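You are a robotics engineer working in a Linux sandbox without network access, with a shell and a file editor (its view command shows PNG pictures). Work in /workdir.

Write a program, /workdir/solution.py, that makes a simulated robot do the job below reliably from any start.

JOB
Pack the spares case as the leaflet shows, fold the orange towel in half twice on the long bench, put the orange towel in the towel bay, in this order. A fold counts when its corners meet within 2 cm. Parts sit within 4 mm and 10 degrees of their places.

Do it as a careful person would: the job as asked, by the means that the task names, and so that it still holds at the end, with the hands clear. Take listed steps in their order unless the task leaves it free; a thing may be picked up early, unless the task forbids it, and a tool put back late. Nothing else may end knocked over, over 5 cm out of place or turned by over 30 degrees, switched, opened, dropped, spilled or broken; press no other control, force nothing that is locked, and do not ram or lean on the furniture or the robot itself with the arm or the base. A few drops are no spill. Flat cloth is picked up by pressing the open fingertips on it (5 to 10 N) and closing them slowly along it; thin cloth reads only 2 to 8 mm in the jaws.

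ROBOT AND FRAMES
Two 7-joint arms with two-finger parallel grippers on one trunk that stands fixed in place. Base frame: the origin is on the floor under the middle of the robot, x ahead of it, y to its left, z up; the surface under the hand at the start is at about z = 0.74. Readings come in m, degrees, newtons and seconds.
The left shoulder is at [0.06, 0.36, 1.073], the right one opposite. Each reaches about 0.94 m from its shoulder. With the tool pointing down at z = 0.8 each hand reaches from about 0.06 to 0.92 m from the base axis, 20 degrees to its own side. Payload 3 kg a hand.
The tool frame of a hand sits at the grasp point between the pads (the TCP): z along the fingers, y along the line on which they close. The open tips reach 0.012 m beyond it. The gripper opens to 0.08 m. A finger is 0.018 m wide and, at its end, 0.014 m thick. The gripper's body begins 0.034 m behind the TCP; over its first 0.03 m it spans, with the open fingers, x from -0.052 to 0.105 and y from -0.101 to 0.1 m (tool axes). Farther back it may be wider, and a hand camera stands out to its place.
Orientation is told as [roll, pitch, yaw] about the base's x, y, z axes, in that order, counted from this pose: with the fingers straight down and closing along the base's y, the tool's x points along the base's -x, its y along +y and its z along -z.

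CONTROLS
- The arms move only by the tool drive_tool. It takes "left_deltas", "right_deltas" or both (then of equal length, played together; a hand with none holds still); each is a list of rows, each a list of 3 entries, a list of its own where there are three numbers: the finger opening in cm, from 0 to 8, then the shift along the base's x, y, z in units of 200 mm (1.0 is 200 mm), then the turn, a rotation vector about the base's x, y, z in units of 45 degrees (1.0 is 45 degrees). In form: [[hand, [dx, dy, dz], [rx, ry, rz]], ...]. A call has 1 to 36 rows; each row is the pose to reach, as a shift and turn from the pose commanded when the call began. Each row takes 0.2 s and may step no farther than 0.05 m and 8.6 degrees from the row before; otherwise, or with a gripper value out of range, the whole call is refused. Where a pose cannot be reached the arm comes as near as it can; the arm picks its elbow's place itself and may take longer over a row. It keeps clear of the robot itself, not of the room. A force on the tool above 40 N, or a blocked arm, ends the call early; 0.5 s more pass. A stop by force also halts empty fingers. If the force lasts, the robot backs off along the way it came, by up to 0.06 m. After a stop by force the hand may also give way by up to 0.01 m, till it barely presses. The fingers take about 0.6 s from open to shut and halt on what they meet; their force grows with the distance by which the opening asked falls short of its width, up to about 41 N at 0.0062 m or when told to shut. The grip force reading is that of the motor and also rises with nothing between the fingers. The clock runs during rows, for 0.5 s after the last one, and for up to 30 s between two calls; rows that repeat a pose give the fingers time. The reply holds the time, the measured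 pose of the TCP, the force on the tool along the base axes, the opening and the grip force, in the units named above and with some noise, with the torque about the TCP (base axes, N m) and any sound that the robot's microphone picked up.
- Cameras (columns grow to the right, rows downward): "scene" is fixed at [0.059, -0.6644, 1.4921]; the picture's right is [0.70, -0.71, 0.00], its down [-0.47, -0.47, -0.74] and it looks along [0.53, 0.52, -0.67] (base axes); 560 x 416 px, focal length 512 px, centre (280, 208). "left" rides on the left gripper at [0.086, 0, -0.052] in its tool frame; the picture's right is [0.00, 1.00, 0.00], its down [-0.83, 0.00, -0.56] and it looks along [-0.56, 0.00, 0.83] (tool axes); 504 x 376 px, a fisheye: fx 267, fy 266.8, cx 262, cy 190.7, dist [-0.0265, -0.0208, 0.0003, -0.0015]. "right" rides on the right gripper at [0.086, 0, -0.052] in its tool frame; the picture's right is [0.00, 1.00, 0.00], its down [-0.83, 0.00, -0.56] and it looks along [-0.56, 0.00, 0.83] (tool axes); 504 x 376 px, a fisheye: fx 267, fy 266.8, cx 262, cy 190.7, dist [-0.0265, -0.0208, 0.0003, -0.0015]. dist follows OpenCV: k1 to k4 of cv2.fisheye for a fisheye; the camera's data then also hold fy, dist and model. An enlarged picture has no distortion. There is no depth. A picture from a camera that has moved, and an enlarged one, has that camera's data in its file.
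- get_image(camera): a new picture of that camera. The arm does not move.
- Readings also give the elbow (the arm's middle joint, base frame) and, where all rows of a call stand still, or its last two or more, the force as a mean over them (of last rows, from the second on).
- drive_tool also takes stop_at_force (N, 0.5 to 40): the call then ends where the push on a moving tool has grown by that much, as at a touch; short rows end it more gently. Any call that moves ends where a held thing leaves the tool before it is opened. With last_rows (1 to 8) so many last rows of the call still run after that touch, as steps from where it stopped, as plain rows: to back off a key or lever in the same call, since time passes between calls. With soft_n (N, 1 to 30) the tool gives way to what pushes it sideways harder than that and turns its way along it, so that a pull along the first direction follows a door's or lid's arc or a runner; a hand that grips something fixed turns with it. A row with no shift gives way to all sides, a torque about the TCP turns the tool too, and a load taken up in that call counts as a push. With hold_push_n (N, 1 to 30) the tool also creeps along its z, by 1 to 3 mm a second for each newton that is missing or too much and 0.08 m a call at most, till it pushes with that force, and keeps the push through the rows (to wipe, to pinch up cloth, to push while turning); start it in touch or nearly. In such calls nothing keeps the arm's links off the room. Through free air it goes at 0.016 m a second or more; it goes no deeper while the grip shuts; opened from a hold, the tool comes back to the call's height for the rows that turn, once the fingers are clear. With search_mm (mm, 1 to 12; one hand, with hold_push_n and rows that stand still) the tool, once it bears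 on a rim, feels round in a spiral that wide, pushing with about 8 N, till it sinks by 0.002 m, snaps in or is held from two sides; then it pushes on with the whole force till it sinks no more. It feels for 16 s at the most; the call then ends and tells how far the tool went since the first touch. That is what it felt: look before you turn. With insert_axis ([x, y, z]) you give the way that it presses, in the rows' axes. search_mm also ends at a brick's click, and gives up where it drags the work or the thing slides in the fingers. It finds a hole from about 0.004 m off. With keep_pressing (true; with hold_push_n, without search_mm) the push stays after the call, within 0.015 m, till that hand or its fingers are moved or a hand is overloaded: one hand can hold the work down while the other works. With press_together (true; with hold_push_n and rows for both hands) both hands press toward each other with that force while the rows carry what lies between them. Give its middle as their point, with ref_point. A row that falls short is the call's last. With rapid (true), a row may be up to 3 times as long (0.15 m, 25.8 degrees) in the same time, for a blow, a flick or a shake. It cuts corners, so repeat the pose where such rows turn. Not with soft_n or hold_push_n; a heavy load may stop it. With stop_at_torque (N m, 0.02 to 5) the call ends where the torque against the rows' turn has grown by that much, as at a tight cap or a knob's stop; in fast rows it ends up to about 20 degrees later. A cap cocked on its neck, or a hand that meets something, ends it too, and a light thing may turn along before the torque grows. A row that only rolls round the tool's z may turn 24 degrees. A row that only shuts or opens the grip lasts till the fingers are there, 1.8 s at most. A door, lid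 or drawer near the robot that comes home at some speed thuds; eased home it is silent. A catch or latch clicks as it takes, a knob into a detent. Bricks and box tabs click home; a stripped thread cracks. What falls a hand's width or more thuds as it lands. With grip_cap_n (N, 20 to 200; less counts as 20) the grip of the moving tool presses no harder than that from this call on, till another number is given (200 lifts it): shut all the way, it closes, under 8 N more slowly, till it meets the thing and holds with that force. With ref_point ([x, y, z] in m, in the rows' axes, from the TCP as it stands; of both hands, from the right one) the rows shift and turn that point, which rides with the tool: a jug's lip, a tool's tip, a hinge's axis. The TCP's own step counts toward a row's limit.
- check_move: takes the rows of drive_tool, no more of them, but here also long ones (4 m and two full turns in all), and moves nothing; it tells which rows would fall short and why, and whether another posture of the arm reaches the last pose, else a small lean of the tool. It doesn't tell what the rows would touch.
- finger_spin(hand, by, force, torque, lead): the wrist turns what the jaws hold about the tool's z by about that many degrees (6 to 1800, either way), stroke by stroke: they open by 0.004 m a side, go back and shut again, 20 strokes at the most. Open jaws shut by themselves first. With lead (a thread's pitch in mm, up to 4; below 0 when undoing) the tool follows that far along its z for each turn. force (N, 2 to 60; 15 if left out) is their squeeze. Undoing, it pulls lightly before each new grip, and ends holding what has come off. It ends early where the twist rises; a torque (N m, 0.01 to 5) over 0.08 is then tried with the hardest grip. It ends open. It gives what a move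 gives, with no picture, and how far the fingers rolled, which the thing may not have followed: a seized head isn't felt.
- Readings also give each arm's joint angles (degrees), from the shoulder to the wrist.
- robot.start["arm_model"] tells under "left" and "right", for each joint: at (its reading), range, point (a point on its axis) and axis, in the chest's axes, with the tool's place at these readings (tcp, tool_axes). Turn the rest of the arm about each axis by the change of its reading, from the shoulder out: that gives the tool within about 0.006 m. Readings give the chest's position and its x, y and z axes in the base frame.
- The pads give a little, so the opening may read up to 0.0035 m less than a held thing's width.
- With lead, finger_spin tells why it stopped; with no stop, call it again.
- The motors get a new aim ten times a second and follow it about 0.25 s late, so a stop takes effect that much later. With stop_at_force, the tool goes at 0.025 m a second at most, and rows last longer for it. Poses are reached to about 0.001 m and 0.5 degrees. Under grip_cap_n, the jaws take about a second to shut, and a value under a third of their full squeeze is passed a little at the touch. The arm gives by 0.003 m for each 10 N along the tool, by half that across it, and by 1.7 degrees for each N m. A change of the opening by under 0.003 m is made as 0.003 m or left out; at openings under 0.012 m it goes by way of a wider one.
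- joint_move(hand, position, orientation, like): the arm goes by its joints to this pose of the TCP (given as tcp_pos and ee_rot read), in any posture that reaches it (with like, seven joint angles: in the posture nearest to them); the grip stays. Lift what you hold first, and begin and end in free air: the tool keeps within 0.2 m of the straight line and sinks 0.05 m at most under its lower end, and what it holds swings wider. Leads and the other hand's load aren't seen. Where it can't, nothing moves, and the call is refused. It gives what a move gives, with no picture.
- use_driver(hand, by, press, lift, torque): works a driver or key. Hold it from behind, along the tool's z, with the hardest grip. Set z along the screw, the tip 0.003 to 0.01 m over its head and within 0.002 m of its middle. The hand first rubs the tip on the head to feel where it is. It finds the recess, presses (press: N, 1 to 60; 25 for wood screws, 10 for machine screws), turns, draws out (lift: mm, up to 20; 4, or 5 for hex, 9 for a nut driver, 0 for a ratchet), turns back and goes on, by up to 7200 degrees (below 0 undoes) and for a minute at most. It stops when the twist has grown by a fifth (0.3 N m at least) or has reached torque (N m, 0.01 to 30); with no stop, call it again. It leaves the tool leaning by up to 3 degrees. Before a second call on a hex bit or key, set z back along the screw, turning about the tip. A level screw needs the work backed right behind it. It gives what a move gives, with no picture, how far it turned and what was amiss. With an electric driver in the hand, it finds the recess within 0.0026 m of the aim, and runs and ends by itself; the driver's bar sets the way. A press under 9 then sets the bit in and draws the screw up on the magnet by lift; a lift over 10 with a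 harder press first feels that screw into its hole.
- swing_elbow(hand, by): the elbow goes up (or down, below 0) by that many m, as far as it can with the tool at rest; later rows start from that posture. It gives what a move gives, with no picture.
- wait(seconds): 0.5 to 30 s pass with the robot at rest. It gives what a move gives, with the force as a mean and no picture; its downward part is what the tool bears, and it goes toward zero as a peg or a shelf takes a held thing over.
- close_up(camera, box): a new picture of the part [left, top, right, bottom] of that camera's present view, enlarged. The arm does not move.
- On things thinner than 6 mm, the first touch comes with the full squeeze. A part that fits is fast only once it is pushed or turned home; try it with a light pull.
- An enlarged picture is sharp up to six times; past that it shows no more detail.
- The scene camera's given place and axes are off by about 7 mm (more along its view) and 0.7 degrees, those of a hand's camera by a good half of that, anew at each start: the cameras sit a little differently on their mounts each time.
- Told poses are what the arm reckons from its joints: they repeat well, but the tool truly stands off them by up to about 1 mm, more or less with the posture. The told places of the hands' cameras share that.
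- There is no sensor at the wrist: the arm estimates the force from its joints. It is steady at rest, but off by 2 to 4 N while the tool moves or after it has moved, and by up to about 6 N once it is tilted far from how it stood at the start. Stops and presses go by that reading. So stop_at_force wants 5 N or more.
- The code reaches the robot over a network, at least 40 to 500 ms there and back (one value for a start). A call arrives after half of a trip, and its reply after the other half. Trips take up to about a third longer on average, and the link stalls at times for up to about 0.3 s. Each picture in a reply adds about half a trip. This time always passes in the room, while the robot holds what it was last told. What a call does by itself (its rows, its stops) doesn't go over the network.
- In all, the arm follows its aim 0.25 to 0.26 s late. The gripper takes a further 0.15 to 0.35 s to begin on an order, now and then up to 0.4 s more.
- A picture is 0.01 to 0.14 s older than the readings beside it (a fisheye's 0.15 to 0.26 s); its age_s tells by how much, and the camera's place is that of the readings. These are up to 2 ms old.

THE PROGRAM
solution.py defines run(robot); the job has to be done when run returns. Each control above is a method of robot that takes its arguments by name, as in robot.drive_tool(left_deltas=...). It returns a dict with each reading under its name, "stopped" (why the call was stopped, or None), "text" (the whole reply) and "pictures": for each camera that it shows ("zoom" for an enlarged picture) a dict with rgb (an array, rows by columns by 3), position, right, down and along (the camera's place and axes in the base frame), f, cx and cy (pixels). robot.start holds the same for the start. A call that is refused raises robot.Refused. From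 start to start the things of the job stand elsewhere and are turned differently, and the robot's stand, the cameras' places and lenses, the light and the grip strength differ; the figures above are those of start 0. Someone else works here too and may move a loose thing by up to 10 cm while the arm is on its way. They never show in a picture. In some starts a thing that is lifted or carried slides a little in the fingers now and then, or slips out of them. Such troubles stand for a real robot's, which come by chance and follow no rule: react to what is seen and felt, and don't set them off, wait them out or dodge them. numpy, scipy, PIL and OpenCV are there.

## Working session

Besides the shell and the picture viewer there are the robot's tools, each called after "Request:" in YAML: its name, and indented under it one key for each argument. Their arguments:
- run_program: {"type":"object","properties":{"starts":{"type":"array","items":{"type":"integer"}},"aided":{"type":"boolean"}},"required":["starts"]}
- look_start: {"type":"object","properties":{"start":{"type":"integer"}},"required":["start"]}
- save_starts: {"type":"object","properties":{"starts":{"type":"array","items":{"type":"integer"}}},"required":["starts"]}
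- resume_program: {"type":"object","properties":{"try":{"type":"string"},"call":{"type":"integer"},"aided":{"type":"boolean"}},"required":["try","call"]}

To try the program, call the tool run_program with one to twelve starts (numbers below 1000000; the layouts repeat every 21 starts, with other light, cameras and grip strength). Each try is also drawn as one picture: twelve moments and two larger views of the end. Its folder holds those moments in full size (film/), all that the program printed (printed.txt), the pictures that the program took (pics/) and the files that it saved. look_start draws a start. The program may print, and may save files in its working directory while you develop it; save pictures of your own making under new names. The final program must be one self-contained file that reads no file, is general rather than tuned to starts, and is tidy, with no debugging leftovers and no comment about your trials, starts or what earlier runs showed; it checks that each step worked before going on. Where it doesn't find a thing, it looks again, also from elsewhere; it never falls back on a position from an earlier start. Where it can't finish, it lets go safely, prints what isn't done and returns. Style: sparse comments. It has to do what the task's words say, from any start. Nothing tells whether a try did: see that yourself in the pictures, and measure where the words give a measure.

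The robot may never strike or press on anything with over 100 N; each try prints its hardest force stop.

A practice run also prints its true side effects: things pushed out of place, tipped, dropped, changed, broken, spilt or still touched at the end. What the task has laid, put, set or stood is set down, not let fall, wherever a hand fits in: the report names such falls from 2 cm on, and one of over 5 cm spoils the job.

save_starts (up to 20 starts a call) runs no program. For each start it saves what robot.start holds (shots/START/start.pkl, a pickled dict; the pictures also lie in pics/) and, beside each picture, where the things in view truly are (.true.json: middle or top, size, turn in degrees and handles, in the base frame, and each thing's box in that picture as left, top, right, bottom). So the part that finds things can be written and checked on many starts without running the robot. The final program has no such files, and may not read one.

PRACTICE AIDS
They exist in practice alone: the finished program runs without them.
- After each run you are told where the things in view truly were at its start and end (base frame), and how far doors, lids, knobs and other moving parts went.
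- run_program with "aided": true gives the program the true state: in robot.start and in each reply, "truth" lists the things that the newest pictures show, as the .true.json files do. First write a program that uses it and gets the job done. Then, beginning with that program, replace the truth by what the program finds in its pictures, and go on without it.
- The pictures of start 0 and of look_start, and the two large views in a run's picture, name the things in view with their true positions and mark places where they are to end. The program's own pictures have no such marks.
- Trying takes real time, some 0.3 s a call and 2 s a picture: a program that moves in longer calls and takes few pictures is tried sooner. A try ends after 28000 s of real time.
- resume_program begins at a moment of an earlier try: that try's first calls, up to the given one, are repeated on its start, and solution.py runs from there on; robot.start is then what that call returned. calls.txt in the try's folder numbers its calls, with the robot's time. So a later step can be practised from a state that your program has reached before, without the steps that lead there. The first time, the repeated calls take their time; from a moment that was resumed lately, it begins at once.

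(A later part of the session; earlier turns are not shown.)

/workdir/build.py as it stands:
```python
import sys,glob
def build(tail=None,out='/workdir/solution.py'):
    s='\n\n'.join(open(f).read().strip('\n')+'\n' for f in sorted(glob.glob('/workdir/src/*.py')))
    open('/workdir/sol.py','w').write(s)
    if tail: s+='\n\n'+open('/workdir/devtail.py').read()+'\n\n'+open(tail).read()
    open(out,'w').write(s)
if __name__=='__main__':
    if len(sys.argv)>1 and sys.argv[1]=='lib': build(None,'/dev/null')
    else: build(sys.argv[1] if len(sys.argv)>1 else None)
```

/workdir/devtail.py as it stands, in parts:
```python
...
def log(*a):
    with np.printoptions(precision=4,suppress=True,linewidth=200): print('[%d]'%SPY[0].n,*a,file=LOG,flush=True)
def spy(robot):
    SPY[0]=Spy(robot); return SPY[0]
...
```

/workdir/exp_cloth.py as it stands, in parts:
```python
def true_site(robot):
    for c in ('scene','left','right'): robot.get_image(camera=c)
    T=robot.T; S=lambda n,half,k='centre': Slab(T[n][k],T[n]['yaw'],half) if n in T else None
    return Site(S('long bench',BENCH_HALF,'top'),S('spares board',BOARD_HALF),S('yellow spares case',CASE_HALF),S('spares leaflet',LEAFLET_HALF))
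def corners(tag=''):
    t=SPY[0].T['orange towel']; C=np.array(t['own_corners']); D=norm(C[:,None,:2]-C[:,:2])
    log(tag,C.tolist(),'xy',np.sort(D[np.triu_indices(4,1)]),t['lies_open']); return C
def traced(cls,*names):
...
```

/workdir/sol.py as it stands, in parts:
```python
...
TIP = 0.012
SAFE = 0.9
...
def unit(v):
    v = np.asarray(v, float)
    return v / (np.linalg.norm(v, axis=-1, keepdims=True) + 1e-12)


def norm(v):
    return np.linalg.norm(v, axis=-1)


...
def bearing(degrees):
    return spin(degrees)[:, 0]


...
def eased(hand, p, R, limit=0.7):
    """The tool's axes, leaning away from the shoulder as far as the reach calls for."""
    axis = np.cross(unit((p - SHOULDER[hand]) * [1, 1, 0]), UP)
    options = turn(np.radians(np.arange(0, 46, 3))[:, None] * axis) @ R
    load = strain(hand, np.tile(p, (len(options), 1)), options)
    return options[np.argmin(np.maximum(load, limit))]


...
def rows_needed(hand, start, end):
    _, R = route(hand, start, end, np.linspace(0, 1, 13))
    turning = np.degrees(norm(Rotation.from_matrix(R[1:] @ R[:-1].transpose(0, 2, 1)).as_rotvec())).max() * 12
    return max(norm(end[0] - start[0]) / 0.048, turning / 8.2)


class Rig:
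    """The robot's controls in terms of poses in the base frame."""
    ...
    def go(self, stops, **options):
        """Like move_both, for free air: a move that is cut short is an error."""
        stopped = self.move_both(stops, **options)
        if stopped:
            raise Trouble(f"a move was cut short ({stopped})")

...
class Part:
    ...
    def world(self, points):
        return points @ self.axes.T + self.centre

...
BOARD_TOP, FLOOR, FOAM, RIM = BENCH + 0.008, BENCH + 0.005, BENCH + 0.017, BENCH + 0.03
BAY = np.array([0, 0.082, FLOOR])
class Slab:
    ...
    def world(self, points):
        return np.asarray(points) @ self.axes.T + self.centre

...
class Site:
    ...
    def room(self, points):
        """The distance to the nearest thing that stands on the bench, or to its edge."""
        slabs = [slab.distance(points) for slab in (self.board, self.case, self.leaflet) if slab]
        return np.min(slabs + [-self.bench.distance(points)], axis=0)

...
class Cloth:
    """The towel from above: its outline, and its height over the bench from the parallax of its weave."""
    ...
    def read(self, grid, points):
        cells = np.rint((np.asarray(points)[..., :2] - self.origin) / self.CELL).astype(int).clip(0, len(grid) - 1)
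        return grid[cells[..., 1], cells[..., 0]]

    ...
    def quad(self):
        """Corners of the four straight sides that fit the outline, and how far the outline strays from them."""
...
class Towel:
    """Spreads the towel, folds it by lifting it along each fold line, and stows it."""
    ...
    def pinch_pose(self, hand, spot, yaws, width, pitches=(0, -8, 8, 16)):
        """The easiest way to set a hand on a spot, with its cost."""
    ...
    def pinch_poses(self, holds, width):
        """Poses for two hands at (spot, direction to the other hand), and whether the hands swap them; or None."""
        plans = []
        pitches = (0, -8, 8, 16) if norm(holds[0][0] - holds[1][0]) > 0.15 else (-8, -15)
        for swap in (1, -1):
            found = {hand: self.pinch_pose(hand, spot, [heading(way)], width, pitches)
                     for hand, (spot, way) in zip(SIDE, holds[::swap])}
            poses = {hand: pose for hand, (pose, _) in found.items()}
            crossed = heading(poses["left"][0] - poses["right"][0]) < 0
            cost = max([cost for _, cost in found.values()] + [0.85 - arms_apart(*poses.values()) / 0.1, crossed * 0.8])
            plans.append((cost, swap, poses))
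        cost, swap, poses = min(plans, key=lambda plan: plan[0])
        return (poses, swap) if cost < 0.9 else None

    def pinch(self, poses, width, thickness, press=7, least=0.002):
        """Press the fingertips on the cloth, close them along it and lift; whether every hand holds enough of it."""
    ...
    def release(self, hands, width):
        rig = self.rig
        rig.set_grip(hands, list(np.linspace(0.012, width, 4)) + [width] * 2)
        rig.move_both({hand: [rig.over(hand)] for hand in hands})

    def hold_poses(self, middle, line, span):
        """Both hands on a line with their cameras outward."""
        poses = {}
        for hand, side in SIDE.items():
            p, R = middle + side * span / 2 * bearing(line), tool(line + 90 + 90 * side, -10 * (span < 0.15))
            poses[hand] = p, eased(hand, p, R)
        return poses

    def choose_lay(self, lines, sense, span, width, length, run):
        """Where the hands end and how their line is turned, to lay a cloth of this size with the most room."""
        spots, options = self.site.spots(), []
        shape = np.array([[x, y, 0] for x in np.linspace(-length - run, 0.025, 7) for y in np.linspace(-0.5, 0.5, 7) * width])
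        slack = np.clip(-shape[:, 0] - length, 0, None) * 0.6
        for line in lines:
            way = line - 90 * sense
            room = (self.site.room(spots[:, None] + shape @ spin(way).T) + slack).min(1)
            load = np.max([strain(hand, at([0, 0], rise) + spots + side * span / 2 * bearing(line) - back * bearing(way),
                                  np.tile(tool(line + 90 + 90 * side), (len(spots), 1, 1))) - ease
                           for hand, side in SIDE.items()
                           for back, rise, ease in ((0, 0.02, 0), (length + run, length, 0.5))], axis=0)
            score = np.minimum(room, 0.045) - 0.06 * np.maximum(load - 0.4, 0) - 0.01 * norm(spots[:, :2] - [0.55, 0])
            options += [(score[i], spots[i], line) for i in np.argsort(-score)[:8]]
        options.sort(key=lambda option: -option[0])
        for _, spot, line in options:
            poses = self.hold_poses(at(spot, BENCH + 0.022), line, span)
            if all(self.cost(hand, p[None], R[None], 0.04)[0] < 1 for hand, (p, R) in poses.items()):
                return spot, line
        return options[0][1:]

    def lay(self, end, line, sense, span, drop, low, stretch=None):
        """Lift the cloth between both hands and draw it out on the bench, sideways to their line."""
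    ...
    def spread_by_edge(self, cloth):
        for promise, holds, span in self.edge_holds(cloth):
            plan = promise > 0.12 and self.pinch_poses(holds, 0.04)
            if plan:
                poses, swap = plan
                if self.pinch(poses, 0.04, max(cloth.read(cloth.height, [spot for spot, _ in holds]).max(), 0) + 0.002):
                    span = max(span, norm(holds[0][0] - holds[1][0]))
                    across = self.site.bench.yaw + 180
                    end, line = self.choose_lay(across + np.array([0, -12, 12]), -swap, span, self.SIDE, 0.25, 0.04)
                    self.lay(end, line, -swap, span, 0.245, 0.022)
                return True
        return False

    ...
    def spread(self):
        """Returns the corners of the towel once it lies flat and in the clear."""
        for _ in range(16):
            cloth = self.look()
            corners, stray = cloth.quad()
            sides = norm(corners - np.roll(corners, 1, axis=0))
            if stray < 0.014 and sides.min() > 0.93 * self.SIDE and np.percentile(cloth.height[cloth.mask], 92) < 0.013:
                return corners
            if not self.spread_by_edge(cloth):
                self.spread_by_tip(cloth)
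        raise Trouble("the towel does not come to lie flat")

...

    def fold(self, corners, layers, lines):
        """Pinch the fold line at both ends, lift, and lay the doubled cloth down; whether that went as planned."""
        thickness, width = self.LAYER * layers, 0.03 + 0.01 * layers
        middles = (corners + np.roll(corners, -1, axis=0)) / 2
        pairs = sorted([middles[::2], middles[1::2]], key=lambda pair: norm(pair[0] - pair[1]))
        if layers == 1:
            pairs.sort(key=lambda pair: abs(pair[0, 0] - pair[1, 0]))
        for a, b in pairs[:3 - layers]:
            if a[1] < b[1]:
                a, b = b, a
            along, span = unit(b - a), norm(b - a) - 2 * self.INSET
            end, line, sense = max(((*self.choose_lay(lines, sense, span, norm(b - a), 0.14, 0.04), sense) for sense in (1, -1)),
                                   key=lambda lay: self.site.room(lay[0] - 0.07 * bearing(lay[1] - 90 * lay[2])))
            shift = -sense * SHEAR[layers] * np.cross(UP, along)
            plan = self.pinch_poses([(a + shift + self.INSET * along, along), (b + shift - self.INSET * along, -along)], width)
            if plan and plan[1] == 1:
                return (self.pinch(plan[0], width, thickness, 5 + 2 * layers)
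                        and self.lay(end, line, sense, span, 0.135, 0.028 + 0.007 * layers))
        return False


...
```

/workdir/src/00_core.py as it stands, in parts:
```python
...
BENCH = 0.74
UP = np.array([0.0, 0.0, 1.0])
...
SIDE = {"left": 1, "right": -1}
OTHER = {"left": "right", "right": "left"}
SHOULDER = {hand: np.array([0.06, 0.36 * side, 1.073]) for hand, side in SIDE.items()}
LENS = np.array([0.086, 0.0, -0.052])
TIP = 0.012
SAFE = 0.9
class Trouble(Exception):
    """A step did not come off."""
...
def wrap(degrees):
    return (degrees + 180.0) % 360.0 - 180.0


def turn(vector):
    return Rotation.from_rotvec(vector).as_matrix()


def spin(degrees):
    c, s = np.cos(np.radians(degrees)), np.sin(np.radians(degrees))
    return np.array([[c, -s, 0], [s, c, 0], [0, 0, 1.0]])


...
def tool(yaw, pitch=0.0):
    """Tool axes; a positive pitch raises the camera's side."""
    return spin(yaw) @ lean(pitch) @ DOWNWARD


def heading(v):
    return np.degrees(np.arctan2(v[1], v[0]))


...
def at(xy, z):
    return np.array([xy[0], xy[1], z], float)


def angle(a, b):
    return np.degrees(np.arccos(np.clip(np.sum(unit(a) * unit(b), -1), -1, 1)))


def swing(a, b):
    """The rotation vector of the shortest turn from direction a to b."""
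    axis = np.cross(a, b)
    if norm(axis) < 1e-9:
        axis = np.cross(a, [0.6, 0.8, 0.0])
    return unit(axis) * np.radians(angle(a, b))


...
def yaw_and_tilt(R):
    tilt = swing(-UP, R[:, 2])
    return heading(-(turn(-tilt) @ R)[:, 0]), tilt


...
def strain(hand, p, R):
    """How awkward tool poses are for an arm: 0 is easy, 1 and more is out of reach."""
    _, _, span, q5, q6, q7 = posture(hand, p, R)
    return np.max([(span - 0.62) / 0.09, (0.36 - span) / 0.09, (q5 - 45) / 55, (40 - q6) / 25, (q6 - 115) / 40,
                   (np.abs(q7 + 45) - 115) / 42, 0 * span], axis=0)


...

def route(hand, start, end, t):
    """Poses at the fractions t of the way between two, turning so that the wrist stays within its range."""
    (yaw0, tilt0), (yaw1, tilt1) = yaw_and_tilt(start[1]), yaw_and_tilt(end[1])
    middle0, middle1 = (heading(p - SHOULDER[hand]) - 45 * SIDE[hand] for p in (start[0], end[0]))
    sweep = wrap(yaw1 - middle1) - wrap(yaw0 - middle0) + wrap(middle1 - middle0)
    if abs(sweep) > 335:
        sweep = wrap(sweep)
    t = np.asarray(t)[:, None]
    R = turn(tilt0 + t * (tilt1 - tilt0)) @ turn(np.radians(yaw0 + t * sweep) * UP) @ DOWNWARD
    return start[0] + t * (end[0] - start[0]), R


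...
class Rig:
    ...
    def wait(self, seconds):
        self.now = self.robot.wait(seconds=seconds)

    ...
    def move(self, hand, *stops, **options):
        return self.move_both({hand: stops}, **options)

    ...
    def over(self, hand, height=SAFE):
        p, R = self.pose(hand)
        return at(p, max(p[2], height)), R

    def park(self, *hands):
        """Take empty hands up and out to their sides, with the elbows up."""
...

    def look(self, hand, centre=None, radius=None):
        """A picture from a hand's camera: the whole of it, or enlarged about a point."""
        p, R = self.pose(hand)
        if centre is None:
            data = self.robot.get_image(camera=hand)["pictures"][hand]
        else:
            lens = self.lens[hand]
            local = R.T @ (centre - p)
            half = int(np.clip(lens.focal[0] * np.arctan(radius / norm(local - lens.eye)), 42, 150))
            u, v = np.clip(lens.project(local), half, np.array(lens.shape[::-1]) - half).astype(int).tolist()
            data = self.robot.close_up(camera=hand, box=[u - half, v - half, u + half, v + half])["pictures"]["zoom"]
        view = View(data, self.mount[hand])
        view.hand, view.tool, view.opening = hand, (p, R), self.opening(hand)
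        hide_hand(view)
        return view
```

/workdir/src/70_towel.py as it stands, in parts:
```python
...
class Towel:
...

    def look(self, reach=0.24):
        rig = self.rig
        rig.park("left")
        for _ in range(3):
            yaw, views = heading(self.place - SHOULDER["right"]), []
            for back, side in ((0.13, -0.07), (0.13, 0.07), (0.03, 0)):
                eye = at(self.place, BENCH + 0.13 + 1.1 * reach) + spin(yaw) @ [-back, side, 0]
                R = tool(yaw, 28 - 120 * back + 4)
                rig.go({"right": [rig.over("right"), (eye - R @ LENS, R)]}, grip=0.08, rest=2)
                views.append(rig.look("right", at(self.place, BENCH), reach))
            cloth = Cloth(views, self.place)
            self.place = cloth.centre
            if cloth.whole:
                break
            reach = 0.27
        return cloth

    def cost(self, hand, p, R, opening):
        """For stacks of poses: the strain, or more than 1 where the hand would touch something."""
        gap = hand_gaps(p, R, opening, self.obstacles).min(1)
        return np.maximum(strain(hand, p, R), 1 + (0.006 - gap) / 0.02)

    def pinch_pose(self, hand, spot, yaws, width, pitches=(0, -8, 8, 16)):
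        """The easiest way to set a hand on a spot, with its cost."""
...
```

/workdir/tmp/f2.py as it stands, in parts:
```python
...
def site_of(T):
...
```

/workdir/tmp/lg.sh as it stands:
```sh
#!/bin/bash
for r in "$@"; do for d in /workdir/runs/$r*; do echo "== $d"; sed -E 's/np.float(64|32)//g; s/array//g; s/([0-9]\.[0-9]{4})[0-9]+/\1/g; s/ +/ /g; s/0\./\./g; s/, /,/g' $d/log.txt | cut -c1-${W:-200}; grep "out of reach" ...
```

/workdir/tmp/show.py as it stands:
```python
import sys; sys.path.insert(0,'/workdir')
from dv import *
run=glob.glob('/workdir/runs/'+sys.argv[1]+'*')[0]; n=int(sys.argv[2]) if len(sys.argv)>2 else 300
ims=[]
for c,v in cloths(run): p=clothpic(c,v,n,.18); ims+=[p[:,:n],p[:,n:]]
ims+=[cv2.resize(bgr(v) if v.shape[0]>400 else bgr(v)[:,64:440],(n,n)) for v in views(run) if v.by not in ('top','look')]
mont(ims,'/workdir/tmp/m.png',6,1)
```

```bash
cd /workdir; python3 - <<'E'
import re
s=open('src/00_core.py').read()
s=s.replace('''LENS = np.array([0.086, 0.0, -0.052])
''','''LENS, SIGHT = np.array([0.086, 0.0, -0.052]), np.array([-0.56, 0.0, 0.83])
''')
s=s.replace('''(q5 - 45) / 55, (40 - q6) / 25, (q6 - 115) / 40,''','''(q5 - 45) / 70, (25 - q6) / 35, (q6 - 115) / 40,''')
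s=s.replace('''def route(hand, start, end, t):''','''def viewpoint(hand, eye, target, yaw):
    """The easiest tool pose, turned little from a yaw, with the camera at an eye and facing a target; and its cost."""
    yaws = np.arange(0, 360, 15)
    R = np.array([turn(swing(tool(y) @ SIGHT, target - eye)) @ tool(y) for y in yaws])
    p = eye - R @ LENS
    cost = np.maximum(strain(hand, p, R), 0.5) + 0.001 * np.abs(wrap(yaws - yaw)) + 0.004 * angle(R[..., 2], -UP)
    return (p[cost.argmin()], R[cost.argmin()]), cost.min()


def route(hand, start, end, t):''')
s=s.replace('''    def look(self, hand, centre=None, radius=None):''','''    def face(self, hand, eye, target, grip=0.08):
        """Bring a hand's camera to an eye, or as near as the arm reaches."""
        pose, _ = viewpoint(hand, eye, target, yaw_and_tilt(self.pose(hand)[1])[0])
        stopped = self.move(hand, self.over(hand), pose, grip=grip, rest=2)
        if stopped == "out of reach":
            self.wait(0.5)
        elif stopped:
            raise Trouble(f"a move was cut short ({stopped})")

    def look(self, hand, centre=None, radius=None):''')
open('src/00_core.py','w').write(s)

s=open('src/70_towel.py').read()
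a=s.index('    def look(self'); b=s.index('    def cost(self')
s=s[:a]+'''    def look(self, reach=0.24):
        rig = self.rig
        for _ in range(3):
            middle, plans = at(self.place, BENCH), []
            for hand in SIDE:
                yaw = heading(middle - SHOULDER[hand])
                eyes = middle + np.array([[-0.13, -0.07, 0], [-0.13, 0.07, 0], [-0.03, 0, 0]]) @ spin(yaw).T
                eyes[:, 2] += 0.13 + 1.1 * reach
                plans.append((max(viewpoint(hand, eye, middle, yaw)[1] for eye in eyes) + 0.05 * SIDE[hand], hand, eyes))
            _, hand, eyes = min(plans, key=lambda plan: plan[0])
            rig.park(OTHER[hand])
            views = []
            for eye in eyes:
                rig.face(hand, eye, middle)
                views.append(rig.look(hand, middle, reach))
            cloth = Cloth(views, middle)
            self.place = cloth.centre
            if cloth.whole:
                break
            reach = 0.27
        return cloth

'''+s[b:]
open('src/70_towel.py','w').write(s)
E
python3 build.py lib; cd tmp; python3 f2.py | awk 'NR==1||/ (45|60|90|120|135) /'; cat > f3.py <<'E'
from f2 import *
for m in ([.5,-.1],[.68,-.2],[.68,.08],[.75,0],[.45,0],[.9,-.32]):
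  middle=at(m,BENCH)
  for hand in SIDE:
    yaw = heading(middle - SHOULDER[hand]); eyes = middle + np.array([[-0.13, -0.07, 0], [-0.13, 0.07, 0], [-0.03, 0, 0]]) @ spin(yaw).T; eyes[:,2]+=.394
    o=[];y=yaw
    for e in eyes:
        (p,R),c=viewpoint(hand,e,middle,y); y=yaw_and_tilt(R)[0]; o.append((round(wrap(y-yaw)),round(angle(R[:,2],-UP)),round(float(c),2)))
    print(m,hand,o)
E
python3 f3.py
```

```text
[ 0.527 -0.479  0.   ] -100.0 [0.505 0.14  0.   ] -90.0
[0.6, -0.17] 45 [0.7  0.45 0.03] [0.75 0.53 0.07] [0.81 0.69 0.09]
[0.6, -0.17] 60 [0.47 0.34 0.03] [0.46 0.37 0.07] [0.47 0.47 0.1 ]
[0.6, -0.17] 90 [0.07 0.1  0.03] [0.   0.03 0.07] [0.   0.08 0.1 ]
[0.6, -0.17] 120 [0.   0.   0.03] [0.18 0.   0.06] [0.42 0.   0.1 ]
[0.6, -0.17] 135 [0.   0.   0.01] [0.24 0.   0.05] [0.56 0.   0.09]
[0.5, -0.1] 45 [0.   0.65 0.03] [0.   0.58 0.02] [0.   1.2  0.05]
[0.5, -0.1] 60 [0.   0.55 0.03] [0.   0.53 0.06] [0.   0.88 0.06]
[0.5, -0.1] 90 [0.14 0.34 0.03] [0.22 0.26 0.07] [0.23 0.36 0.08]
[0.5, -0.1] 120 [0.31 0.11 0.03] [0.56 0.   0.06] [0.57 0.   0.08]
[0.5, -0.1] 135 [0.34 0.   0.02] [0.66 0.   0.05] [0.41 0.   0.09]
[0.5, 0] 45 [0.   0.55 0.03] [0.   0.55 0.07] [0.  1.1 0.1]
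[0.5, 0] 60 [0.02 0.48 0.03] [0.   0.59 0.07] [0.   0.78 0.07]
[0.5, 0] 90 [0.27 0.27 0.03] [0.27 0.27 0.07] [0.34 0.34 0.07]
[0.5, 0] 120 [0.48 0.02 0.03] [0.59 0.   0.07] [0.78 0.   0.07]
[0.5, 0] 135 [0.55 0.   0.03] [0.55 0.   0.07] [1.1 0.  0.1]
[0.6, -0.05] 45 [0.   0.35 0.03] [0.05 0.58 0.07] [0.16 0.58 0.08]
[0.6, -0.05] 60 [0.   0.28 0.03] [0.   0.41 0.07] [0.   0.41 0.1 ]
[0.6, -0.05] 90 [0.   0.04 0.03] [0.   0.05 0.07] [0.04 0.1  0.1 ]
[0.6, -0.05] 120 [0.14 0.   0.03] [0.37 0.   0.07] [0.47 0.   0.1 ]
[0.6, -0.05] 135 [0.19 0.   0.03] [0.5  0.   0.06] [0.5  0.   0.09]
[0.45, -0.15] 45 [ 0.    0.54 -0.  ] [0.   0.93 0.01] [0.   1.39 0.04]
[0.45, -0.15] 60 [0.   0.61 0.03] [0.   0.82 0.04] [0.   1.05 0.06]
[0.45, -0.15] 90 [0.17 0.45 0.03] [0.29 0.34 0.06] [0.29 0.49 0.08]
[0.45, -0.15] 120 [0.31 0.26 0.02] [0.61 0.07 0.05] [0.46 0.04 0.05]
[0.45, -0.15] 135 [0.31 0.16 0.01] [0.6  0.   0.04] [0.47 0.   0.09]
[0.5, -0.1] left [(7, 17, 0.57), (-4, 18, 0.58), (44, 31, 0.68)]
[0.5, -0.1] right [(5, 18, 0.57), (-6, 17, 0.58), (-1, 30, 0.62)]
[0.68, -0.2] left [(77, 27, 0.69), (92, 48, 0.72), (-167, 38, 0.75)]
[0.68, -0.2] right [(6, 17, 0.57), (-5, 18, 0.58), (-57, 32, 0.68)]
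[0.68, 0.08] left [(13, 15, 0.57), (-10, 16, 0.58), (-63, 32, 0.69)]
[0.68, 0.08] right [(37, 14, 0.61), (-46, 16, 0.65), (-93, 35, 0.69)]
[0.75, 0] left [(52, 18, 0.63), (60, 40, 0.68), (100, 35, 0.68)]
[0.75, 0] right [(56, 19, 0.64), (-52, 18, 0.68), (-100, 35, 0.69)]
[0.45, 0] left [(16, 15, 0.57), (-7, 17, 0.59), (-2, 30, 0.62)]
[0.45, 0] right [(7, 17, 0.57), (-4, 18, 0.58), (2, 30, 0.62)]
[0.9, -0.32] left [(166, 52, 1.54), (-163, 51, 1.39), (-171, 38, 2.42)]
[0.9, -0.32] right [(77, 27, 0.69), (92, 49, 0.72), (130, 37, 0.69)]
```

```bash
cd /workdir; python3 - <<'E'
s=open('src/70_towel.py').read()
s=s.replace('''        """Where the hands end and how their line is turned, to lay a cloth of this size with the most room."""''','''        """Where the hands end and how their line is turned, to lay a cloth of this size with the most room; and a score."""''')
s=s.replace('''        for _, spot, line in options:
            poses = self.hold_poses(at(spot, BENCH + 0.022), line, span)
            if all(self.cost(hand, p[None], R[None], 0.04)[0] < 1 for hand, (p, R) in poses.items()):
                return spot, line
        return options[0][1:]
''','''        for score, spot, line in options:
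            poses = self.hold_poses(at(spot, BENCH + 0.022), line, span)
            if all(self.cost(hand, p[None], R[None], 0.04)[0] < 1 for hand, (p, R) in poses.items()):
                return spot, line, score
        return *options[0][1:], -1
''')
s=s.replace("end, line = self.choose_lay(","end, line, _ = self.choose_lay(")
s=s.replace("np.percentile(cloth.height[cloth.mask], 92) < 0.013","np.percentile(cloth.height[cloth.mask], 80) < 0.011")
a=s.index('    def fold(self')
s=s[:a]+'''    def plan_fold(self, layers, span):
        """The lay for a fold; the first leaves the strip aslant, so that both hands can take it across."""
        lays = []
        for line, sense in itertools.product((35, 45, 135, 145) if layers == 1 else (70, 90, 110), (1, -1)):
            end, _, score = self.choose_lay([line], sense, span, span + 2 * self.INSET, 0.14, 0.04)
            way = bearing(line - 90 * sense)
            if layers == 1:
                plan = self.pinch_poses([(end - 0.01 * way, -way), (end - 0.11 * way, way)], 0.05)
                score -= 0.06 * (max(plan[2], 0.4) if plan else 2)
            lays.append((score, end, line, sense))
        return max(lays, key=lambda lay: lay[0])[1:]

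    def fold(self, corners, layers):
        """Pinch the fold line at both ends, lift, and lay the doubled cloth down; whether that went as planned."""
        thickness, width = self.LAYER * layers, 0.03 + 0.01 * layers
        middles = (corners + np.roll(corners, -1, axis=0)) / 2
        pairs = sorted([middles[::2], middles[1::2]], key=lambda pair: norm(pair[0] - pair[1]))
        if layers == 1:
            pairs.sort(key=lambda pair: abs(pair[0, 0] - pair[1, 0]))
        for a, b in pairs[:3 - layers]:
            if a[1] < b[1]:
                a, b = b, a
            along, span = unit(b - a), norm(b - a) - 2 * self.INSET
            end, line, sense = self.plan_fold(layers, span)
            shift = -sense * SHEAR[layers] * np.cross(UP, along)
            plan = self.pinch_poses([(a + shift + self.INSET * along, along), (b + shift - self.INSET * along, -along)], width)
            if plan and plan[1] == 1:
                return (self.pinch(plan[0], width, thickness, 5 + 2 * layers)
                        and self.lay(end, line, sense, span, 0.135, 0.028 + 0.007 * layers))
        return False

    # Stowing

    def stow(self, corners):
        """Carry the folded towel by a pinch in its middle."""
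        rig, case, plans = self.rig, self.site.case, []
        middle, bay = corners.mean(0), case.world(BAY)
        for hand, k in itertools.product(SIDE, range(4)):
            (p, R), cost = self.pinch_pose(hand, middle, [heading(corners[k] - corners[k - 1])], 0.08)
            for yaw in case.yaw + np.arange(0, 360, 90):
                goal = at(bay, FLOOR + 4 * self.LAYER + TIP)
                held = eased(hand, goal, tool(yaw, angle(R[:, 2], -UP) * np.sign(R[2, 0])))
                load = max(cost, self.cost(hand, goal[None], held[None], 0.08)[0], 0.4) + angle(held[:, 2], R[:, 2]) / 100
                plans.append((load + rows_needed(hand, (p, R), (goal, held)) / 300, hand, (p, R), goal, held))
        load, hand, pose, goal, held = min(plans, key=lambda plan: plan[0])
        if not self.pinch({hand: pose}, 0.08, 4 * self.LAYER, 10, 0.012):
            return False
        rig.go({hand: [rig.over(hand), (at(goal, SAFE), held), (goal + 0.03 * UP, held)]}, pace=0.6)
        rig.move(hand, (goal - 0.006 * UP, held), stop_at_force=6, pace=0.3)
        self.release([hand], 0.08)
        self.place = bay
        return True


SHEAR = {1: 0.005, 2: 0.007}
'''
s=s.replace('''and whether the hands swap them; or None."""''','''whether the hands swap them, and a cost."""''')
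s=s.replace("return (poses, swap) if cost < 0.9 else None","return (poses, swap, cost) if cost < 0.9 else None")
s=s.replace("poses, swap = plan","poses, swap, _ = plan")
open('src/70_towel.py','w').write(s)
E
cat > exp_t8.py <<'E'
exec(open('/workdir/exp_cloth.py').read())
traced(Towel,'stow')
def run(robot):
    robot=spy(robot); rig=Rig(robot); rig.park('left','right'); site=true_site(robot)
    tw=Towel(rig,site,np.array(robot.T['orange towel']['centre']))
    try:
        q=tw.spread()
        tw.fold(q,1); c=tw.look(.2); q,s=c.quad()
        tw.fold(q,2); c=tw.look(.16); q,s=c.quad()
        tw.stow(q); log('bay',site.case.world(BAY),site.case.yaw); c=tw.look(.16)
    except Exception:
        import traceback; log(traceback.format_exc())
    log(time.time()-T0)
E
python3 build.py exp_t8.py; python3 -c "
import sol,numpy as np; print(sol.tool(0,10)[2,0])"
```

```text
0.17364817766693033
```

Request:
run_program:
  starts: [7,9,17]
  aided: true

```text
start 7: the program ran to its end; ended at 217 s after 88 calls; force stops 0; side effects: none; picture: runs/021_start7/film.png
truly, at the start (base frame, m): yellow spares case middle [0.571, -0.421, 0.755], turned -117.0 degrees; green grease pot middle [0.684, 0.308, 0.761], turned -99.0 degrees; orange seal pot middle [0.506, 0.265, 0.768], turned -94.0 degrees; blue line spool middle [0.422, 0.157, 0.761], turned 94.0 degrees; teal defog bottle middle [0.619, 0.189, 0.782], turned -141.0 degrees; marker beacon middle [0.703, 0.179, 0.779], turned -102.0 degrees; black valve stopper middle [0.46, 0.306, 0.763], turned -53.0 degrees; brass valve insert middle [0.567, 0.159, 0.76], turned -150.0 degrees; pink mouthpiece middle [0.479, 0.177, 0.767], turned -74.0 degrees; purple torch battery middle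 [0.644, 0.259, 0.78], turned 147.0 degrees; inflator nipple middle [0.528, 0.328, 0.761], turned -59.0 degrees; orange towel middle [0.635, -0.009, 0.758], its own corners [[0.614, -0.065, 0.743], [0.534, -0.005, 0.755], [0.586, 0.084, 0.752], [0.774, -0.081, 0.743]], 41% lying open; long bench top [0.749, -0.59, 0.74], turned -90.0 degrees; towel bay top [0.645, -0.457, 0.745], turned -117.0 degrees; spares board middle [0.556, 0.223, 0.748], turned -94.0 degrees
truly, at the end (base frame, m): yellow spares case middle [0.571, -0.421, 0.755], turned -117.0 degrees; green grease pot middle [0.684, 0.308, 0.761], turned -99.0 degrees; orange seal pot middle [0.506, 0.265, 0.768], turned -94.0 degrees; blue line spool middle [0.422, 0.157, 0.761], turned 94.0 degrees; teal defog bottle middle [0.619, 0.189, 0.782], turned -141.0 degrees; marker beacon middle [0.703, 0.179, 0.779], turned -102.0 degrees; black valve stopper middle [0.46, 0.306, 0.763], turned -53.0 degrees; brass valve insert middle [0.567, 0.159, 0.76], turned -150.0 degrees; pink mouthpiece middle [0.479, 0.177, 0.767], turned -74.0 degrees; purple torch battery middle [0.644, 0.259, 0.78], turned 147.0 degrees; inflator nipple middle [0.528, 0.328, 0.761], turned -59.0 degrees; orange towel middle [0.639, -0.47, 0.762], its own corners [[0.679, -0.55, 0.762], [0.686, -0.551, 0.757], [0.684, -0.548, 0.748], [0.644, -0.545, 0.749]], 28% lying open; long bench top [0.749, -0.59, 0.74], turned -90.0 degrees; towel bay top [0.645, -0.457, 0.745], turned -117.0 degrees; spares board middle [0.556, 0.223, 0.748], turned -94.0 degrees

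start 9: the program ran to its end; ended at 319 s after 107 calls; force stops 0; side effects: none; picture: runs/021_start9/film.png
truly, at the start (base frame, m): yellow spares case middle [0.558, -0.391, 0.755], turned 151.0 degrees; green grease pot middle [0.566, 0.243, 0.764], turned -78.0 degrees; orange seal pot middle [0.381, 0.262, 0.768], turned 109.0 degrees; blue line spool middle [0.468, 0.208, 0.758], turned 162.0 degrees; teal defog bottle middle [0.602, 0.368, 0.782], turned -58.0 degrees; marker beacon middle [0.501, 0.358, 0.779], turned -4.0 degrees; black valve stopper middle [0.367, 0.369, 0.763], turned -6.0 degrees; brass valve insert middle [0.429, 0.359, 0.76], turned 31.0 degrees; pink mouthpiece middle [0.636, 0.189, 0.751], turned -3.0 degrees; purple torch battery middle [0.614, 0.323, 0.78], turned -50.0 degrees; inflator nipple middle [0.319, 0.325, 0.748], turned 18.0 degrees; orange towel middle [0.592, 0.026, 0.762], its own corners [[0.563, -0.016, 0.743], [0.512, 0.073, 0.743], [0.547, 0.085, 0.785], [0.673, -0.084, 0.743]], 29% lying open; long bench top [0.699, -0.54, 0.74], turned -90.0 degrees; towel bay top [0.519, -0.463, 0.745], turned 151.0 degrees; spares board middle [0.498, 0.3, 0.748], turned -90.0 degrees
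truly, at the end (base frame, m): yellow spares case middle [0.558, -0.391, 0.755], turned 151.0 degrees; green grease pot middle [0.566, 0.243, 0.764], turned -78.0 degrees; orange seal pot middle [0.381, 0.262, 0.768], turned 109.0 degrees; blue line spool middle [0.468, 0.208, 0.758], turned 162.0 degrees; teal defog bottle middle [0.602, 0.368, 0.782], turned -58.0 degrees; marker beacon middle [0.501, 0.358, 0.779], turned -4.0 degrees; black valve stopper middle [0.367, 0.369, 0.763], turned -6.0 degrees; brass valve insert middle [0.429, 0.359, 0.76], turned 31.0 degrees; pink mouthpiece middle [0.636, 0.189, 0.751], turned -3.0 degrees; purple torch battery middle [0.614, 0.323, 0.78], turned -50.0 degrees; inflator nipple middle [0.319, 0.325, 0.748], turned 18.0 degrees; orange towel middle [0.512, -0.465, 0.762], its own corners [[0.472, -0.393, 0.754], [0.489, -0.374, 0.76], [0.5, -0.392, 0.748], [0.493, -0.38, 0.753]], 26% lying open; long bench top [0.699, -0.54, 0.74], turned -90.0 degrees; towel bay top [0.519, -0.463, 0.745], turned 151.0 degrees; spares board middle [0.498, 0.3, 0.748], turned -90.0 degrees

start 17: the program ran to its end; ended at 360 s after 141 calls; force stops 1, the hardest at 40 N; side effects: spares towel is still touched; picture: runs/021_start17/film.png
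truly, at the start (base frame, m): yellow spares case middle [0.527, -0.479, 0.755], turned -100.0 degrees; green grease pot middle [0.402, 0.141, 0.764], turned 11.0 degrees; orange seal pot middle [0.453, 0.178, 0.768], turned -90.0 degrees; blue line spool middle [0.378, 0.067, 0.761], turned 156.0 degrees; teal defog bottle middle [0.608, 0.199, 0.782], turned -67.0 degrees; marker beacon middle [0.52, 0.145, 0.779], turned -59.0 degrees; black valve stopper middle [0.399, 0.202, 0.763], turned -18.0 degrees; brass valve insert middle [0.688, 0.082, 0.751], turned 85.0 degrees; pink mouthpiece middle [0.509, 0.203, 0.767], turned 99.0 degrees; purple torch battery middle [0.701, 0.132, 0.749], turned -92.0 degrees; inflator nipple middle [0.493, 0.053, 0.761], turned 147.0 degrees; orange towel middle [0.62, -0.138, 0.761], its own corners [[0.596, -0.175, 0.743], [0.539, -0.09, 0.744], [0.56, -0.16, 0.799], [0.679, -0.238, 0.743]], 28% lying open; long bench top [0.699, -0.69, 0.74], turned -90.0 degrees; towel bay top [0.607, -0.494, 0.745], turned -100.0 degrees; spares board middle [0.505, 0.14, 0.748], turned -90.0 degrees
truly, at the end (base frame, m): yellow spares case middle [0.527, -0.479, 0.755], turned -100.0 degrees; green grease pot middle [0.402, 0.141, 0.764], turned 11.0 degrees; orange seal pot middle [0.453, 0.178, 0.768], turned -90.0 degrees; blue line spool middle [0.378, 0.067, 0.761], turned 156.0 degrees; teal defog bottle middle [0.608, 0.199, 0.782], turned -67.0 degrees; marker beacon middle [0.52, 0.145, 0.779], turned -59.0 degrees; black valve stopper middle [0.399, 0.202, 0.763], turned -18.0 degrees; brass valve insert middle [0.688, 0.082, 0.751], turned 85.0 degrees; pink mouthpiece middle [0.509, 0.203, 0.767], turned 99.0 degrees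; purple torch battery middle [0.701, 0.132, 0.749], turned -92.0 degrees; inflator nipple middle [0.493, 0.053, 0.761], turned 147.0 degrees; orange towel middle [0.57, -0.137, 0.747], its own corners [[0.439, -0.018, 0.744], [0.469, -0.291, 0.744], [0.724, -0.242, 0.745], [0.639, 0.02, 0.747]], 88% lying open; long bench top [0.699, -0.69, 0.74], turned -90.0 degrees; towel bay top [0.607, -0.494, 0.745], turned -100.0 degrees; spares board middle [0.505, 0.14, 0.748], turned -90.0 degrees; spares leaflet middle [0.894, -0.111, 0.873], turned -89.0 degrees
```

```bash
cd /workdir; cat > tmp/l.sh <<'E'
#!/bin/bash
/workdir/tmp/lg.sh "$@" | grep -v -E "spread_by|^ *[~^]+$" | sed -E 's/look \[\[.*\]\] xy/look/; s/np.int64//g' 
E
chmod +x tmp/l.sh; tmp/l.sh 021 | cut -c1-130; python3 tmp/show.py 021_start7 250
```

```text
== /workdir/runs/021_start17
[10] look [.039 .0731 .1023 .1042 .1423 .2037] .28
[10] quad [.1232 .1577 .1433 .2419] .0366 .0221 [.0016 .0301 .0496] [(.01),(.02),(.01),(.0),(.01),(.0),(.0)]
[14] pinch {'right': [.685,-.202,.758]} True [.008]
[29] look [.091 .1337 .1587 .2062 .2488 .3441] .55
[29] quad [.3297 .1907 .293 .1504] .0591 .0426 [.0067 .0127 .0247] [(.0),(.0),(.82),(.03),(.09),(.18)]
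[34] pinch {'left': [.599,-.056,.758]} True [.0032]
[44] look [.0543 .1316 .1858 .1961 .2408 .3558] .53
[44] quad [.2445 .1343 .358 .2186] .0481 .0413 [.0059 .0134 .0314] [(.04),(.07),(.0),(.9),(.03)]
[49] pinch {'left': [.374,-.106,.758]} True [.0044]
[59] look [.0804 .1302 .1483 .2283 .2399 .364 ] .57
[59] quad [.3341 .1767 .3425 .1517] .0673 .0444 [.0043 .0133 .0328] [(.87),(.38)]
[65] pinch {'left': [.662,-.085,.758],'right': [.575,-.163,.758]} True [.0042,.0046]
[71] lay (([ .645,-.13 ,.74 ]),(9.0),1,(.1142),.245,.022) False
[85] look [.064 .0712 .1111 .131 .1433 .1537] .26
[85] quad [.1833 .1048 .1843 .1351] .0282 .0198 [.0046 .0346 .0511] [(.0),(.0),(.01),(.01)]
[91] pinch {'left': [.292,-.207,.758]} True [.0066]
[101] look [.0684 .1964 .2026 .2188 .2571 .2705] .51
[101] quad [.2678 .2037 .276 .1225] .0212 .04 [.0065 .0155 .0275] [(.97),(.7),(.01),(.06),(.04)]
[107] pinch {'left': [.598,-.085,.758],'right': [.401,-.21,.758]} True [.004,.004]
[111] lay (([ .66,-.13,.74]),(102.0),1,.2350,.245,.022) True
[118] look [.2404 .2606 .2717 .2769 .3626 .3798] .95
[118] quad [.2698 .2867 .267 .2788] .0175 .0745 [.0027 .0042 .0087] [(.93),(.13),(.86),(.95)]
[124] pinch {'left': [.464,-.024,.758],'right': [.501,-.269,.758]} True [.004,.0044]
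[128] lay (([ .495,-.16 ,.74 ]),(102.0),-1,(.2477),.245,.022) True
[135] look [.257 .2714 .2732 .2766 .3781 .3842] .99
[135] quad [.2713 .283 .2859 .2818] .0068 .078 [.0026 .0041 .0176] [(.97),(.92),(.73),(.86)]
[141] Traceback (most recent call last):
 File "solution.py",line 1212,in run
 tw.fold(q,1); c=tw.look(.2); q,s=c.quad()
 File "<string>",line 12,in g
 File "solution.py",line 1143,in fold
 return (self.pinch(plan[0],width,thickness,5 + 2 * layers)
 File "<string>",line 12,in g
 File "solution.py",line 967,in pinch
 rig.go({hand: [(rig.pose(hand)[0] + .025 * UP,R)] for hand,(_,R) in poses.items()},rest=2)
 File "solution.py",line 344,in go
 raise Trouble(f"a move was cut short ({stopped})")
<run_path>.Trouble: a move was cut short (stopped in row 3 (right hand): the held thing left the tool; the commanded pose is now t

[141] 50.9881
67 right: row 4 (row 4: joint 4 at its end (1 is at the shoulder); short by 0.004 m and 5.0 degrees)']
69 right: row 1 (row 1: joint 4 at its end (1 is at the shoulder); short by 0.025 m and 0.0 degrees)']
== /workdir/runs/021_start7
[10] look [.1 .1031 .1516 .1608 .2501 .2517] .41
[10] quad [.1848 .1597 .2193 .1643] .0417 .0284 [.0075 .0285 .051 ] [(.0),(.84),(.0),(.01),(.0),(.0),(.0),(.01),(.0)]
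[14] pinch {'right': [.739,-.056,.758]} True [.0048]
[23] look [.1769 .1861 .2629 .273 .2793 .3349] .78
[23] quad [.253 .2842 .2698 .1946] .0359 .0571 [.0045 .006 .0255] [(.92),(.27),(.75)]
[29] pinch {'left': [.381,-.005,.758],'right': [.55,-.167,.758]} True [.0048,.0044]
[33] lay (([ .48 ,-.055,.74 ]),(9.0),-1,.2350,.245,.022) True
[40] look [.263 .266 .271 .277 .3791 .3826] .98
[40] quad [.2719 .2656 .2717 .2679] .0065 .0719 [.0012 .0042 .0087] [(.93),(.95),(.83),(.87)]
[46] pinch {'left': [.556,.062,.758],'right': [.557,-.176,.758]} True [.0054,.0041]
[50] lay (([ .6 ,-.01,.74]),145,1,(.2377),.135,.035) True
[50] fold True
[57] look [.0045 .0112 .2729 .2735 .2745 .2752] .51
[57] quad [.1432 .2764 .1411 .2774] .0068 .0395 [.0065 .0095 .0185] [(.38),(.02),(.05),(.57)]
[63] pinch {'left': [.621,.004,.758],'right': [.556,-.087,.758]} True [.0088,.0082]
[67] lay (([.555,.005,.74 ]),70,-1,(.1081),.135,.042) True
[67] fold True
[74] look [.0028 .0128 .0134 .0347 .044 .046 ] .29
[74] quad [.1426 .1635 .1524 .1467] .0134 .0226 [.0145 .022 .031 ] [(.03),(.02),(.03),(.05)]
[78] pinch {'right': [.574,.002,.758]} True [.0177]
[82] stow True
[82] bay [ .6441 -.4582 .745 ] -117.0
[88] look [.0036 .0054 .0071 .0354 .0401 .0424] .28
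[88] quad [.1372 .1626 .131 .1558] .0092 .021 [.0269 .0329 .0479] [(.03),(.01),(.01),(.02)]
[88] 344.9697
== /workdir/runs/021_start9
[10] look [.037 .1023 .1026 .1293 .2108 .2249] .29
[10] quad [.1245 .151 .1423 .2533] .0329 .0218 [.0041 .0311 .0506] [(.08),(.05),(.01),(.0),(.01),(.0),(.0)]
[15] pinch {'left': [.662,-.045,.758]} True [.0084]
[25] look [.0788 .0822 .1116 .1593 .1914 .2699] .47
[25] quad [.2468 .1848 .2215 .1618] .0568 .0354 [.0056 .0176 .0296] [(.85),(.03),(.0),(.0)]
[31] pinch {'left': [.54,.041,.758],'right': [.594,-.063,.758]} True [.0059,.0041]
[35] lay (([.63 ,.005,.74 ]),(9.0),1,(.1136),.245,.022) True
[42] look [.0667 .1777 .2322 .2708 .2715 .3344] .67
[42] quad [.266 .2193 .2725 .1529] .0197 .0496 [.0037 .0082 .0172] [(.96),(.02),(.09),(.05),(.92)]
[48] pinch {'left': [.66,-.028,.758],'right': [.428,-.059,.758]} True [.0059,.0057]
[52] lay (([.63 ,.005,.74 ]),(9.0),1,.2350,.245,.022) True
[59] look [.264 .264 .272 .278 .3798 .3827] .98
[59] quad [.2719 .272 .2698 .2742] .0071 .0735 [.0023 .0038 .0068] [(.88),(.55),(.93),(.93)]
[65] pinch {'left': [.556,.126,.758],'right': [.553,-.113,.758]} True [.0054,.0051]
[69] lay (([ .54 ,-.025,.74 ]),135,-1,(.2391),.135,.035) True
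[69] fold True
[76] look [.0106 .012 .2761 .2765 .2765 .2774] .53
[76] quad [.139 .282 .139 .2781] .0052 .0391 [.0106 .0121 .0196] [(.12),(.34),(.32),(.19)]
[82] pinch {'left': [.603,.046,.758],'right': [.527,-.031,.758]} True [.0086,.0078]
[86] lay (([.555,.005,.74 ]),70,1,(.1049),.135,.042) True
[86] fold True
[93] look [.0095 .0197 .0205 .0259 .0276 .0322] .27
[93] quad [.1435 .1494 .1379 .1494] .0086 .0208 [.0179 .0269 .0329] [(.02),(.05),(.09),(.05)]
[97] pinch {'right': [.532,.014,.758]} True [.0192]
[101] stow True
[101] bay [ .5182 -.4627 .745 ] 151.0
[107] look [.0072 .0139 .0211 .0247 .0255 .028 ] .26
[107] quad [.1347 .1471 .1372 .1564] .0158 .0204 [.0228 .0333 .0438] [(.02),(.03),(.01),(.01)]
[107] 496.6803
```

View /workdir/tmp/m.png

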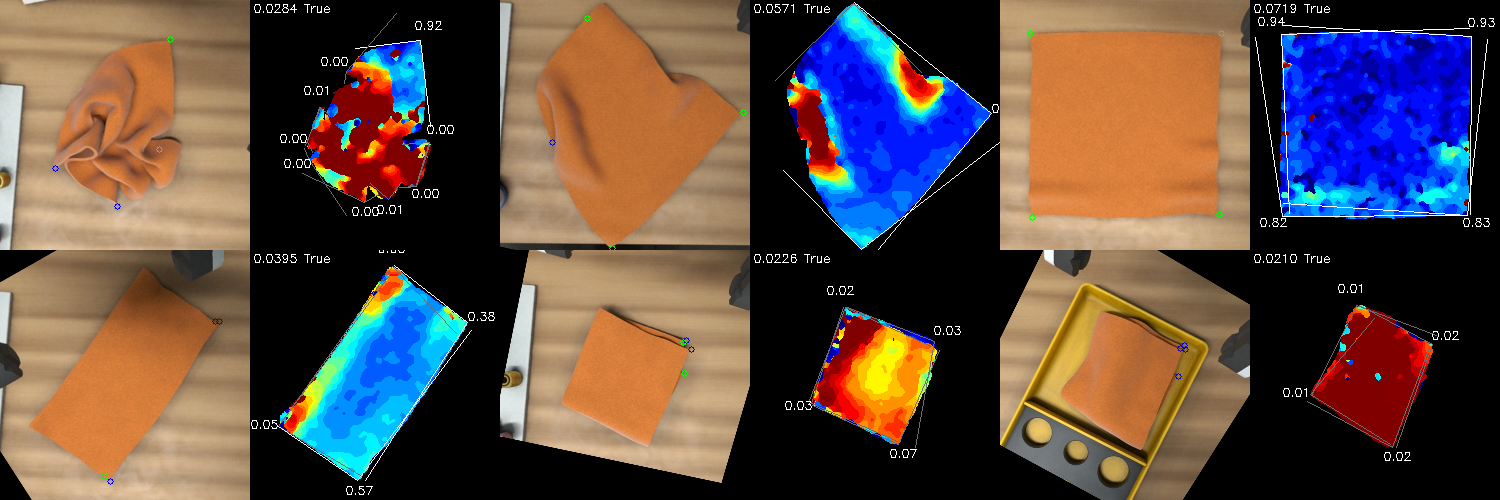

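```bash
cd /workdir; cat > tmp/fc.py <<'E'
import sys,re,glob,numpy as np
np.set_printoptions(precision=0,suppress=True,linewidth=200)
from numpy import array
for d in sorted(sum([glob.glob('/workdir/runs/'+a+'*') for a in sys.argv[1:]],[])):
    L=open(d+'/log.txt').read().split('\n'); lay=None; par=''
    for l in L:
        l=l.split('] ',1)[-1]
        if l.startswith('par '): par=l[4:]
        if l.startswith('lay '):
            m=re.findall(r'-?\d+\.?\d*',re.sub(r'np\.\w+64','',l)); lay=[float(x) for x in m]; ok=l.split()[-1]
        elif l.startswith('stow'): lay=None
        elif (l.startswith('look') or l.startswith('mid')) and lay and lay[6]<.2:
            C=array(eval(l[l.index('[['):l.index(']]')+2])); a=np.radians(lay[3]-90*lay[4]); w=array([np.cos(a),np.sin(a),0]); s=array([-w[1],w[0],0])
            Q=np.c_[(C-lay[:3])@w,(C-lay[:3])@s,C[:,2]-.74]*1000
            if lay[5]<.15: Q[:,1]*=np.sign(Q[:,1].mean()); Q=Q[np.argsort(Q[:,2])]
            else: Q=Q[np.lexsort((Q[:,2],Q[:,1]>0))]
            D=np.sort(np.linalg.norm(Q[:,None,:2]-Q[:,:2],axis=-1)[np.triu_indices(4,1)])
            print(d[-9:],'F2' if lay[5]<.15 else 'F1',int(lay[3]),int(lay[4]),ok[0],' '.join('(%d %d %d)'%tuple(q) for q in Q),'max %d'%(D[-1] if lay[5]<.15 else D[1]),par)
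            if l.startswith('look'): lay=None
E
python3 tmp/fc.py 021 020_start17; grep -n "40 N\|above\|stopped in" runs/021_start17/drive.txt | grep -v "as much as was asked" | cut -c1-700
```

```text
0_start17 F1 135 1 T (-96 -140 3) (-98 -141 10) (-92 137 3) (-101 131 8) max 11 
21_start7 F1 145 1 T (-93 -137 8) (-98 -138 14) (-90 136 3) (-101 134 11) max 11 
21_start7 F2 70 -1 T (-51 77 3) (-92 61 3) (-95 62 16) (-85 71 20) max 46 
21_start9 F1 135 -1 T (-90 -137 3) (-102 -137 15) (-92 139 3) (-103 138 12) max 12 
21_start9 F2 70 1 T (-74 51 3) (-93 55 5) (-102 37 6) (-99 62 14) max 32 
50:68 169.1 [('l', 5, [0.3545, -0.0844, 0.8943], [0.7, -11.7, -90.1], [-0.2, -2.1, 0.2], 0.0016, 0.0, [3.2, 17.0, 50.1, 137.8, -16.8, 22.1, -24.1])] {} stopped in row 5 (left hand): the force on the tool passed its limit at 40 N (the readings are from after the stop); the commanded pose is now the measured one 
64:90 216.3 [('l', 15, [0.2932, -0.2076, 0.7703], [0.4, -0.3, -92.4], [0.3, -1.1, 2.2], 0.0184, 2.7, [73.9, 38.7, -6.0, 111.6, 7.0, 29.6, -29.2])] {'hold_push_n': 7} stopped in row 9 (left hand): the held thing left the tool; the commanded pose is now the measured one 
106:141 360.2 [('l', 3, [0.5549, -0.0217, 0.7814], [0.0, 0.0, -78.8], [-1.8, -1.5, -1.3], 0.004, 42.0, [57.8, 41.2, -20.4, 108.1, 23.6, 35.0, -56.3]), ('r', 3, [0.6033, -0.2654, 0.7781], [0.2, 0.2, 101.2], [1.3, -1.5, 0.0], 0.0, 32.0, [42.2, 35.9, -29.5, 123.2, 35.4, 29.5, -115.4])] {} stopped in row 3 (right hand): the held thing left the tool; the commanded pose is now the measured one 
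```

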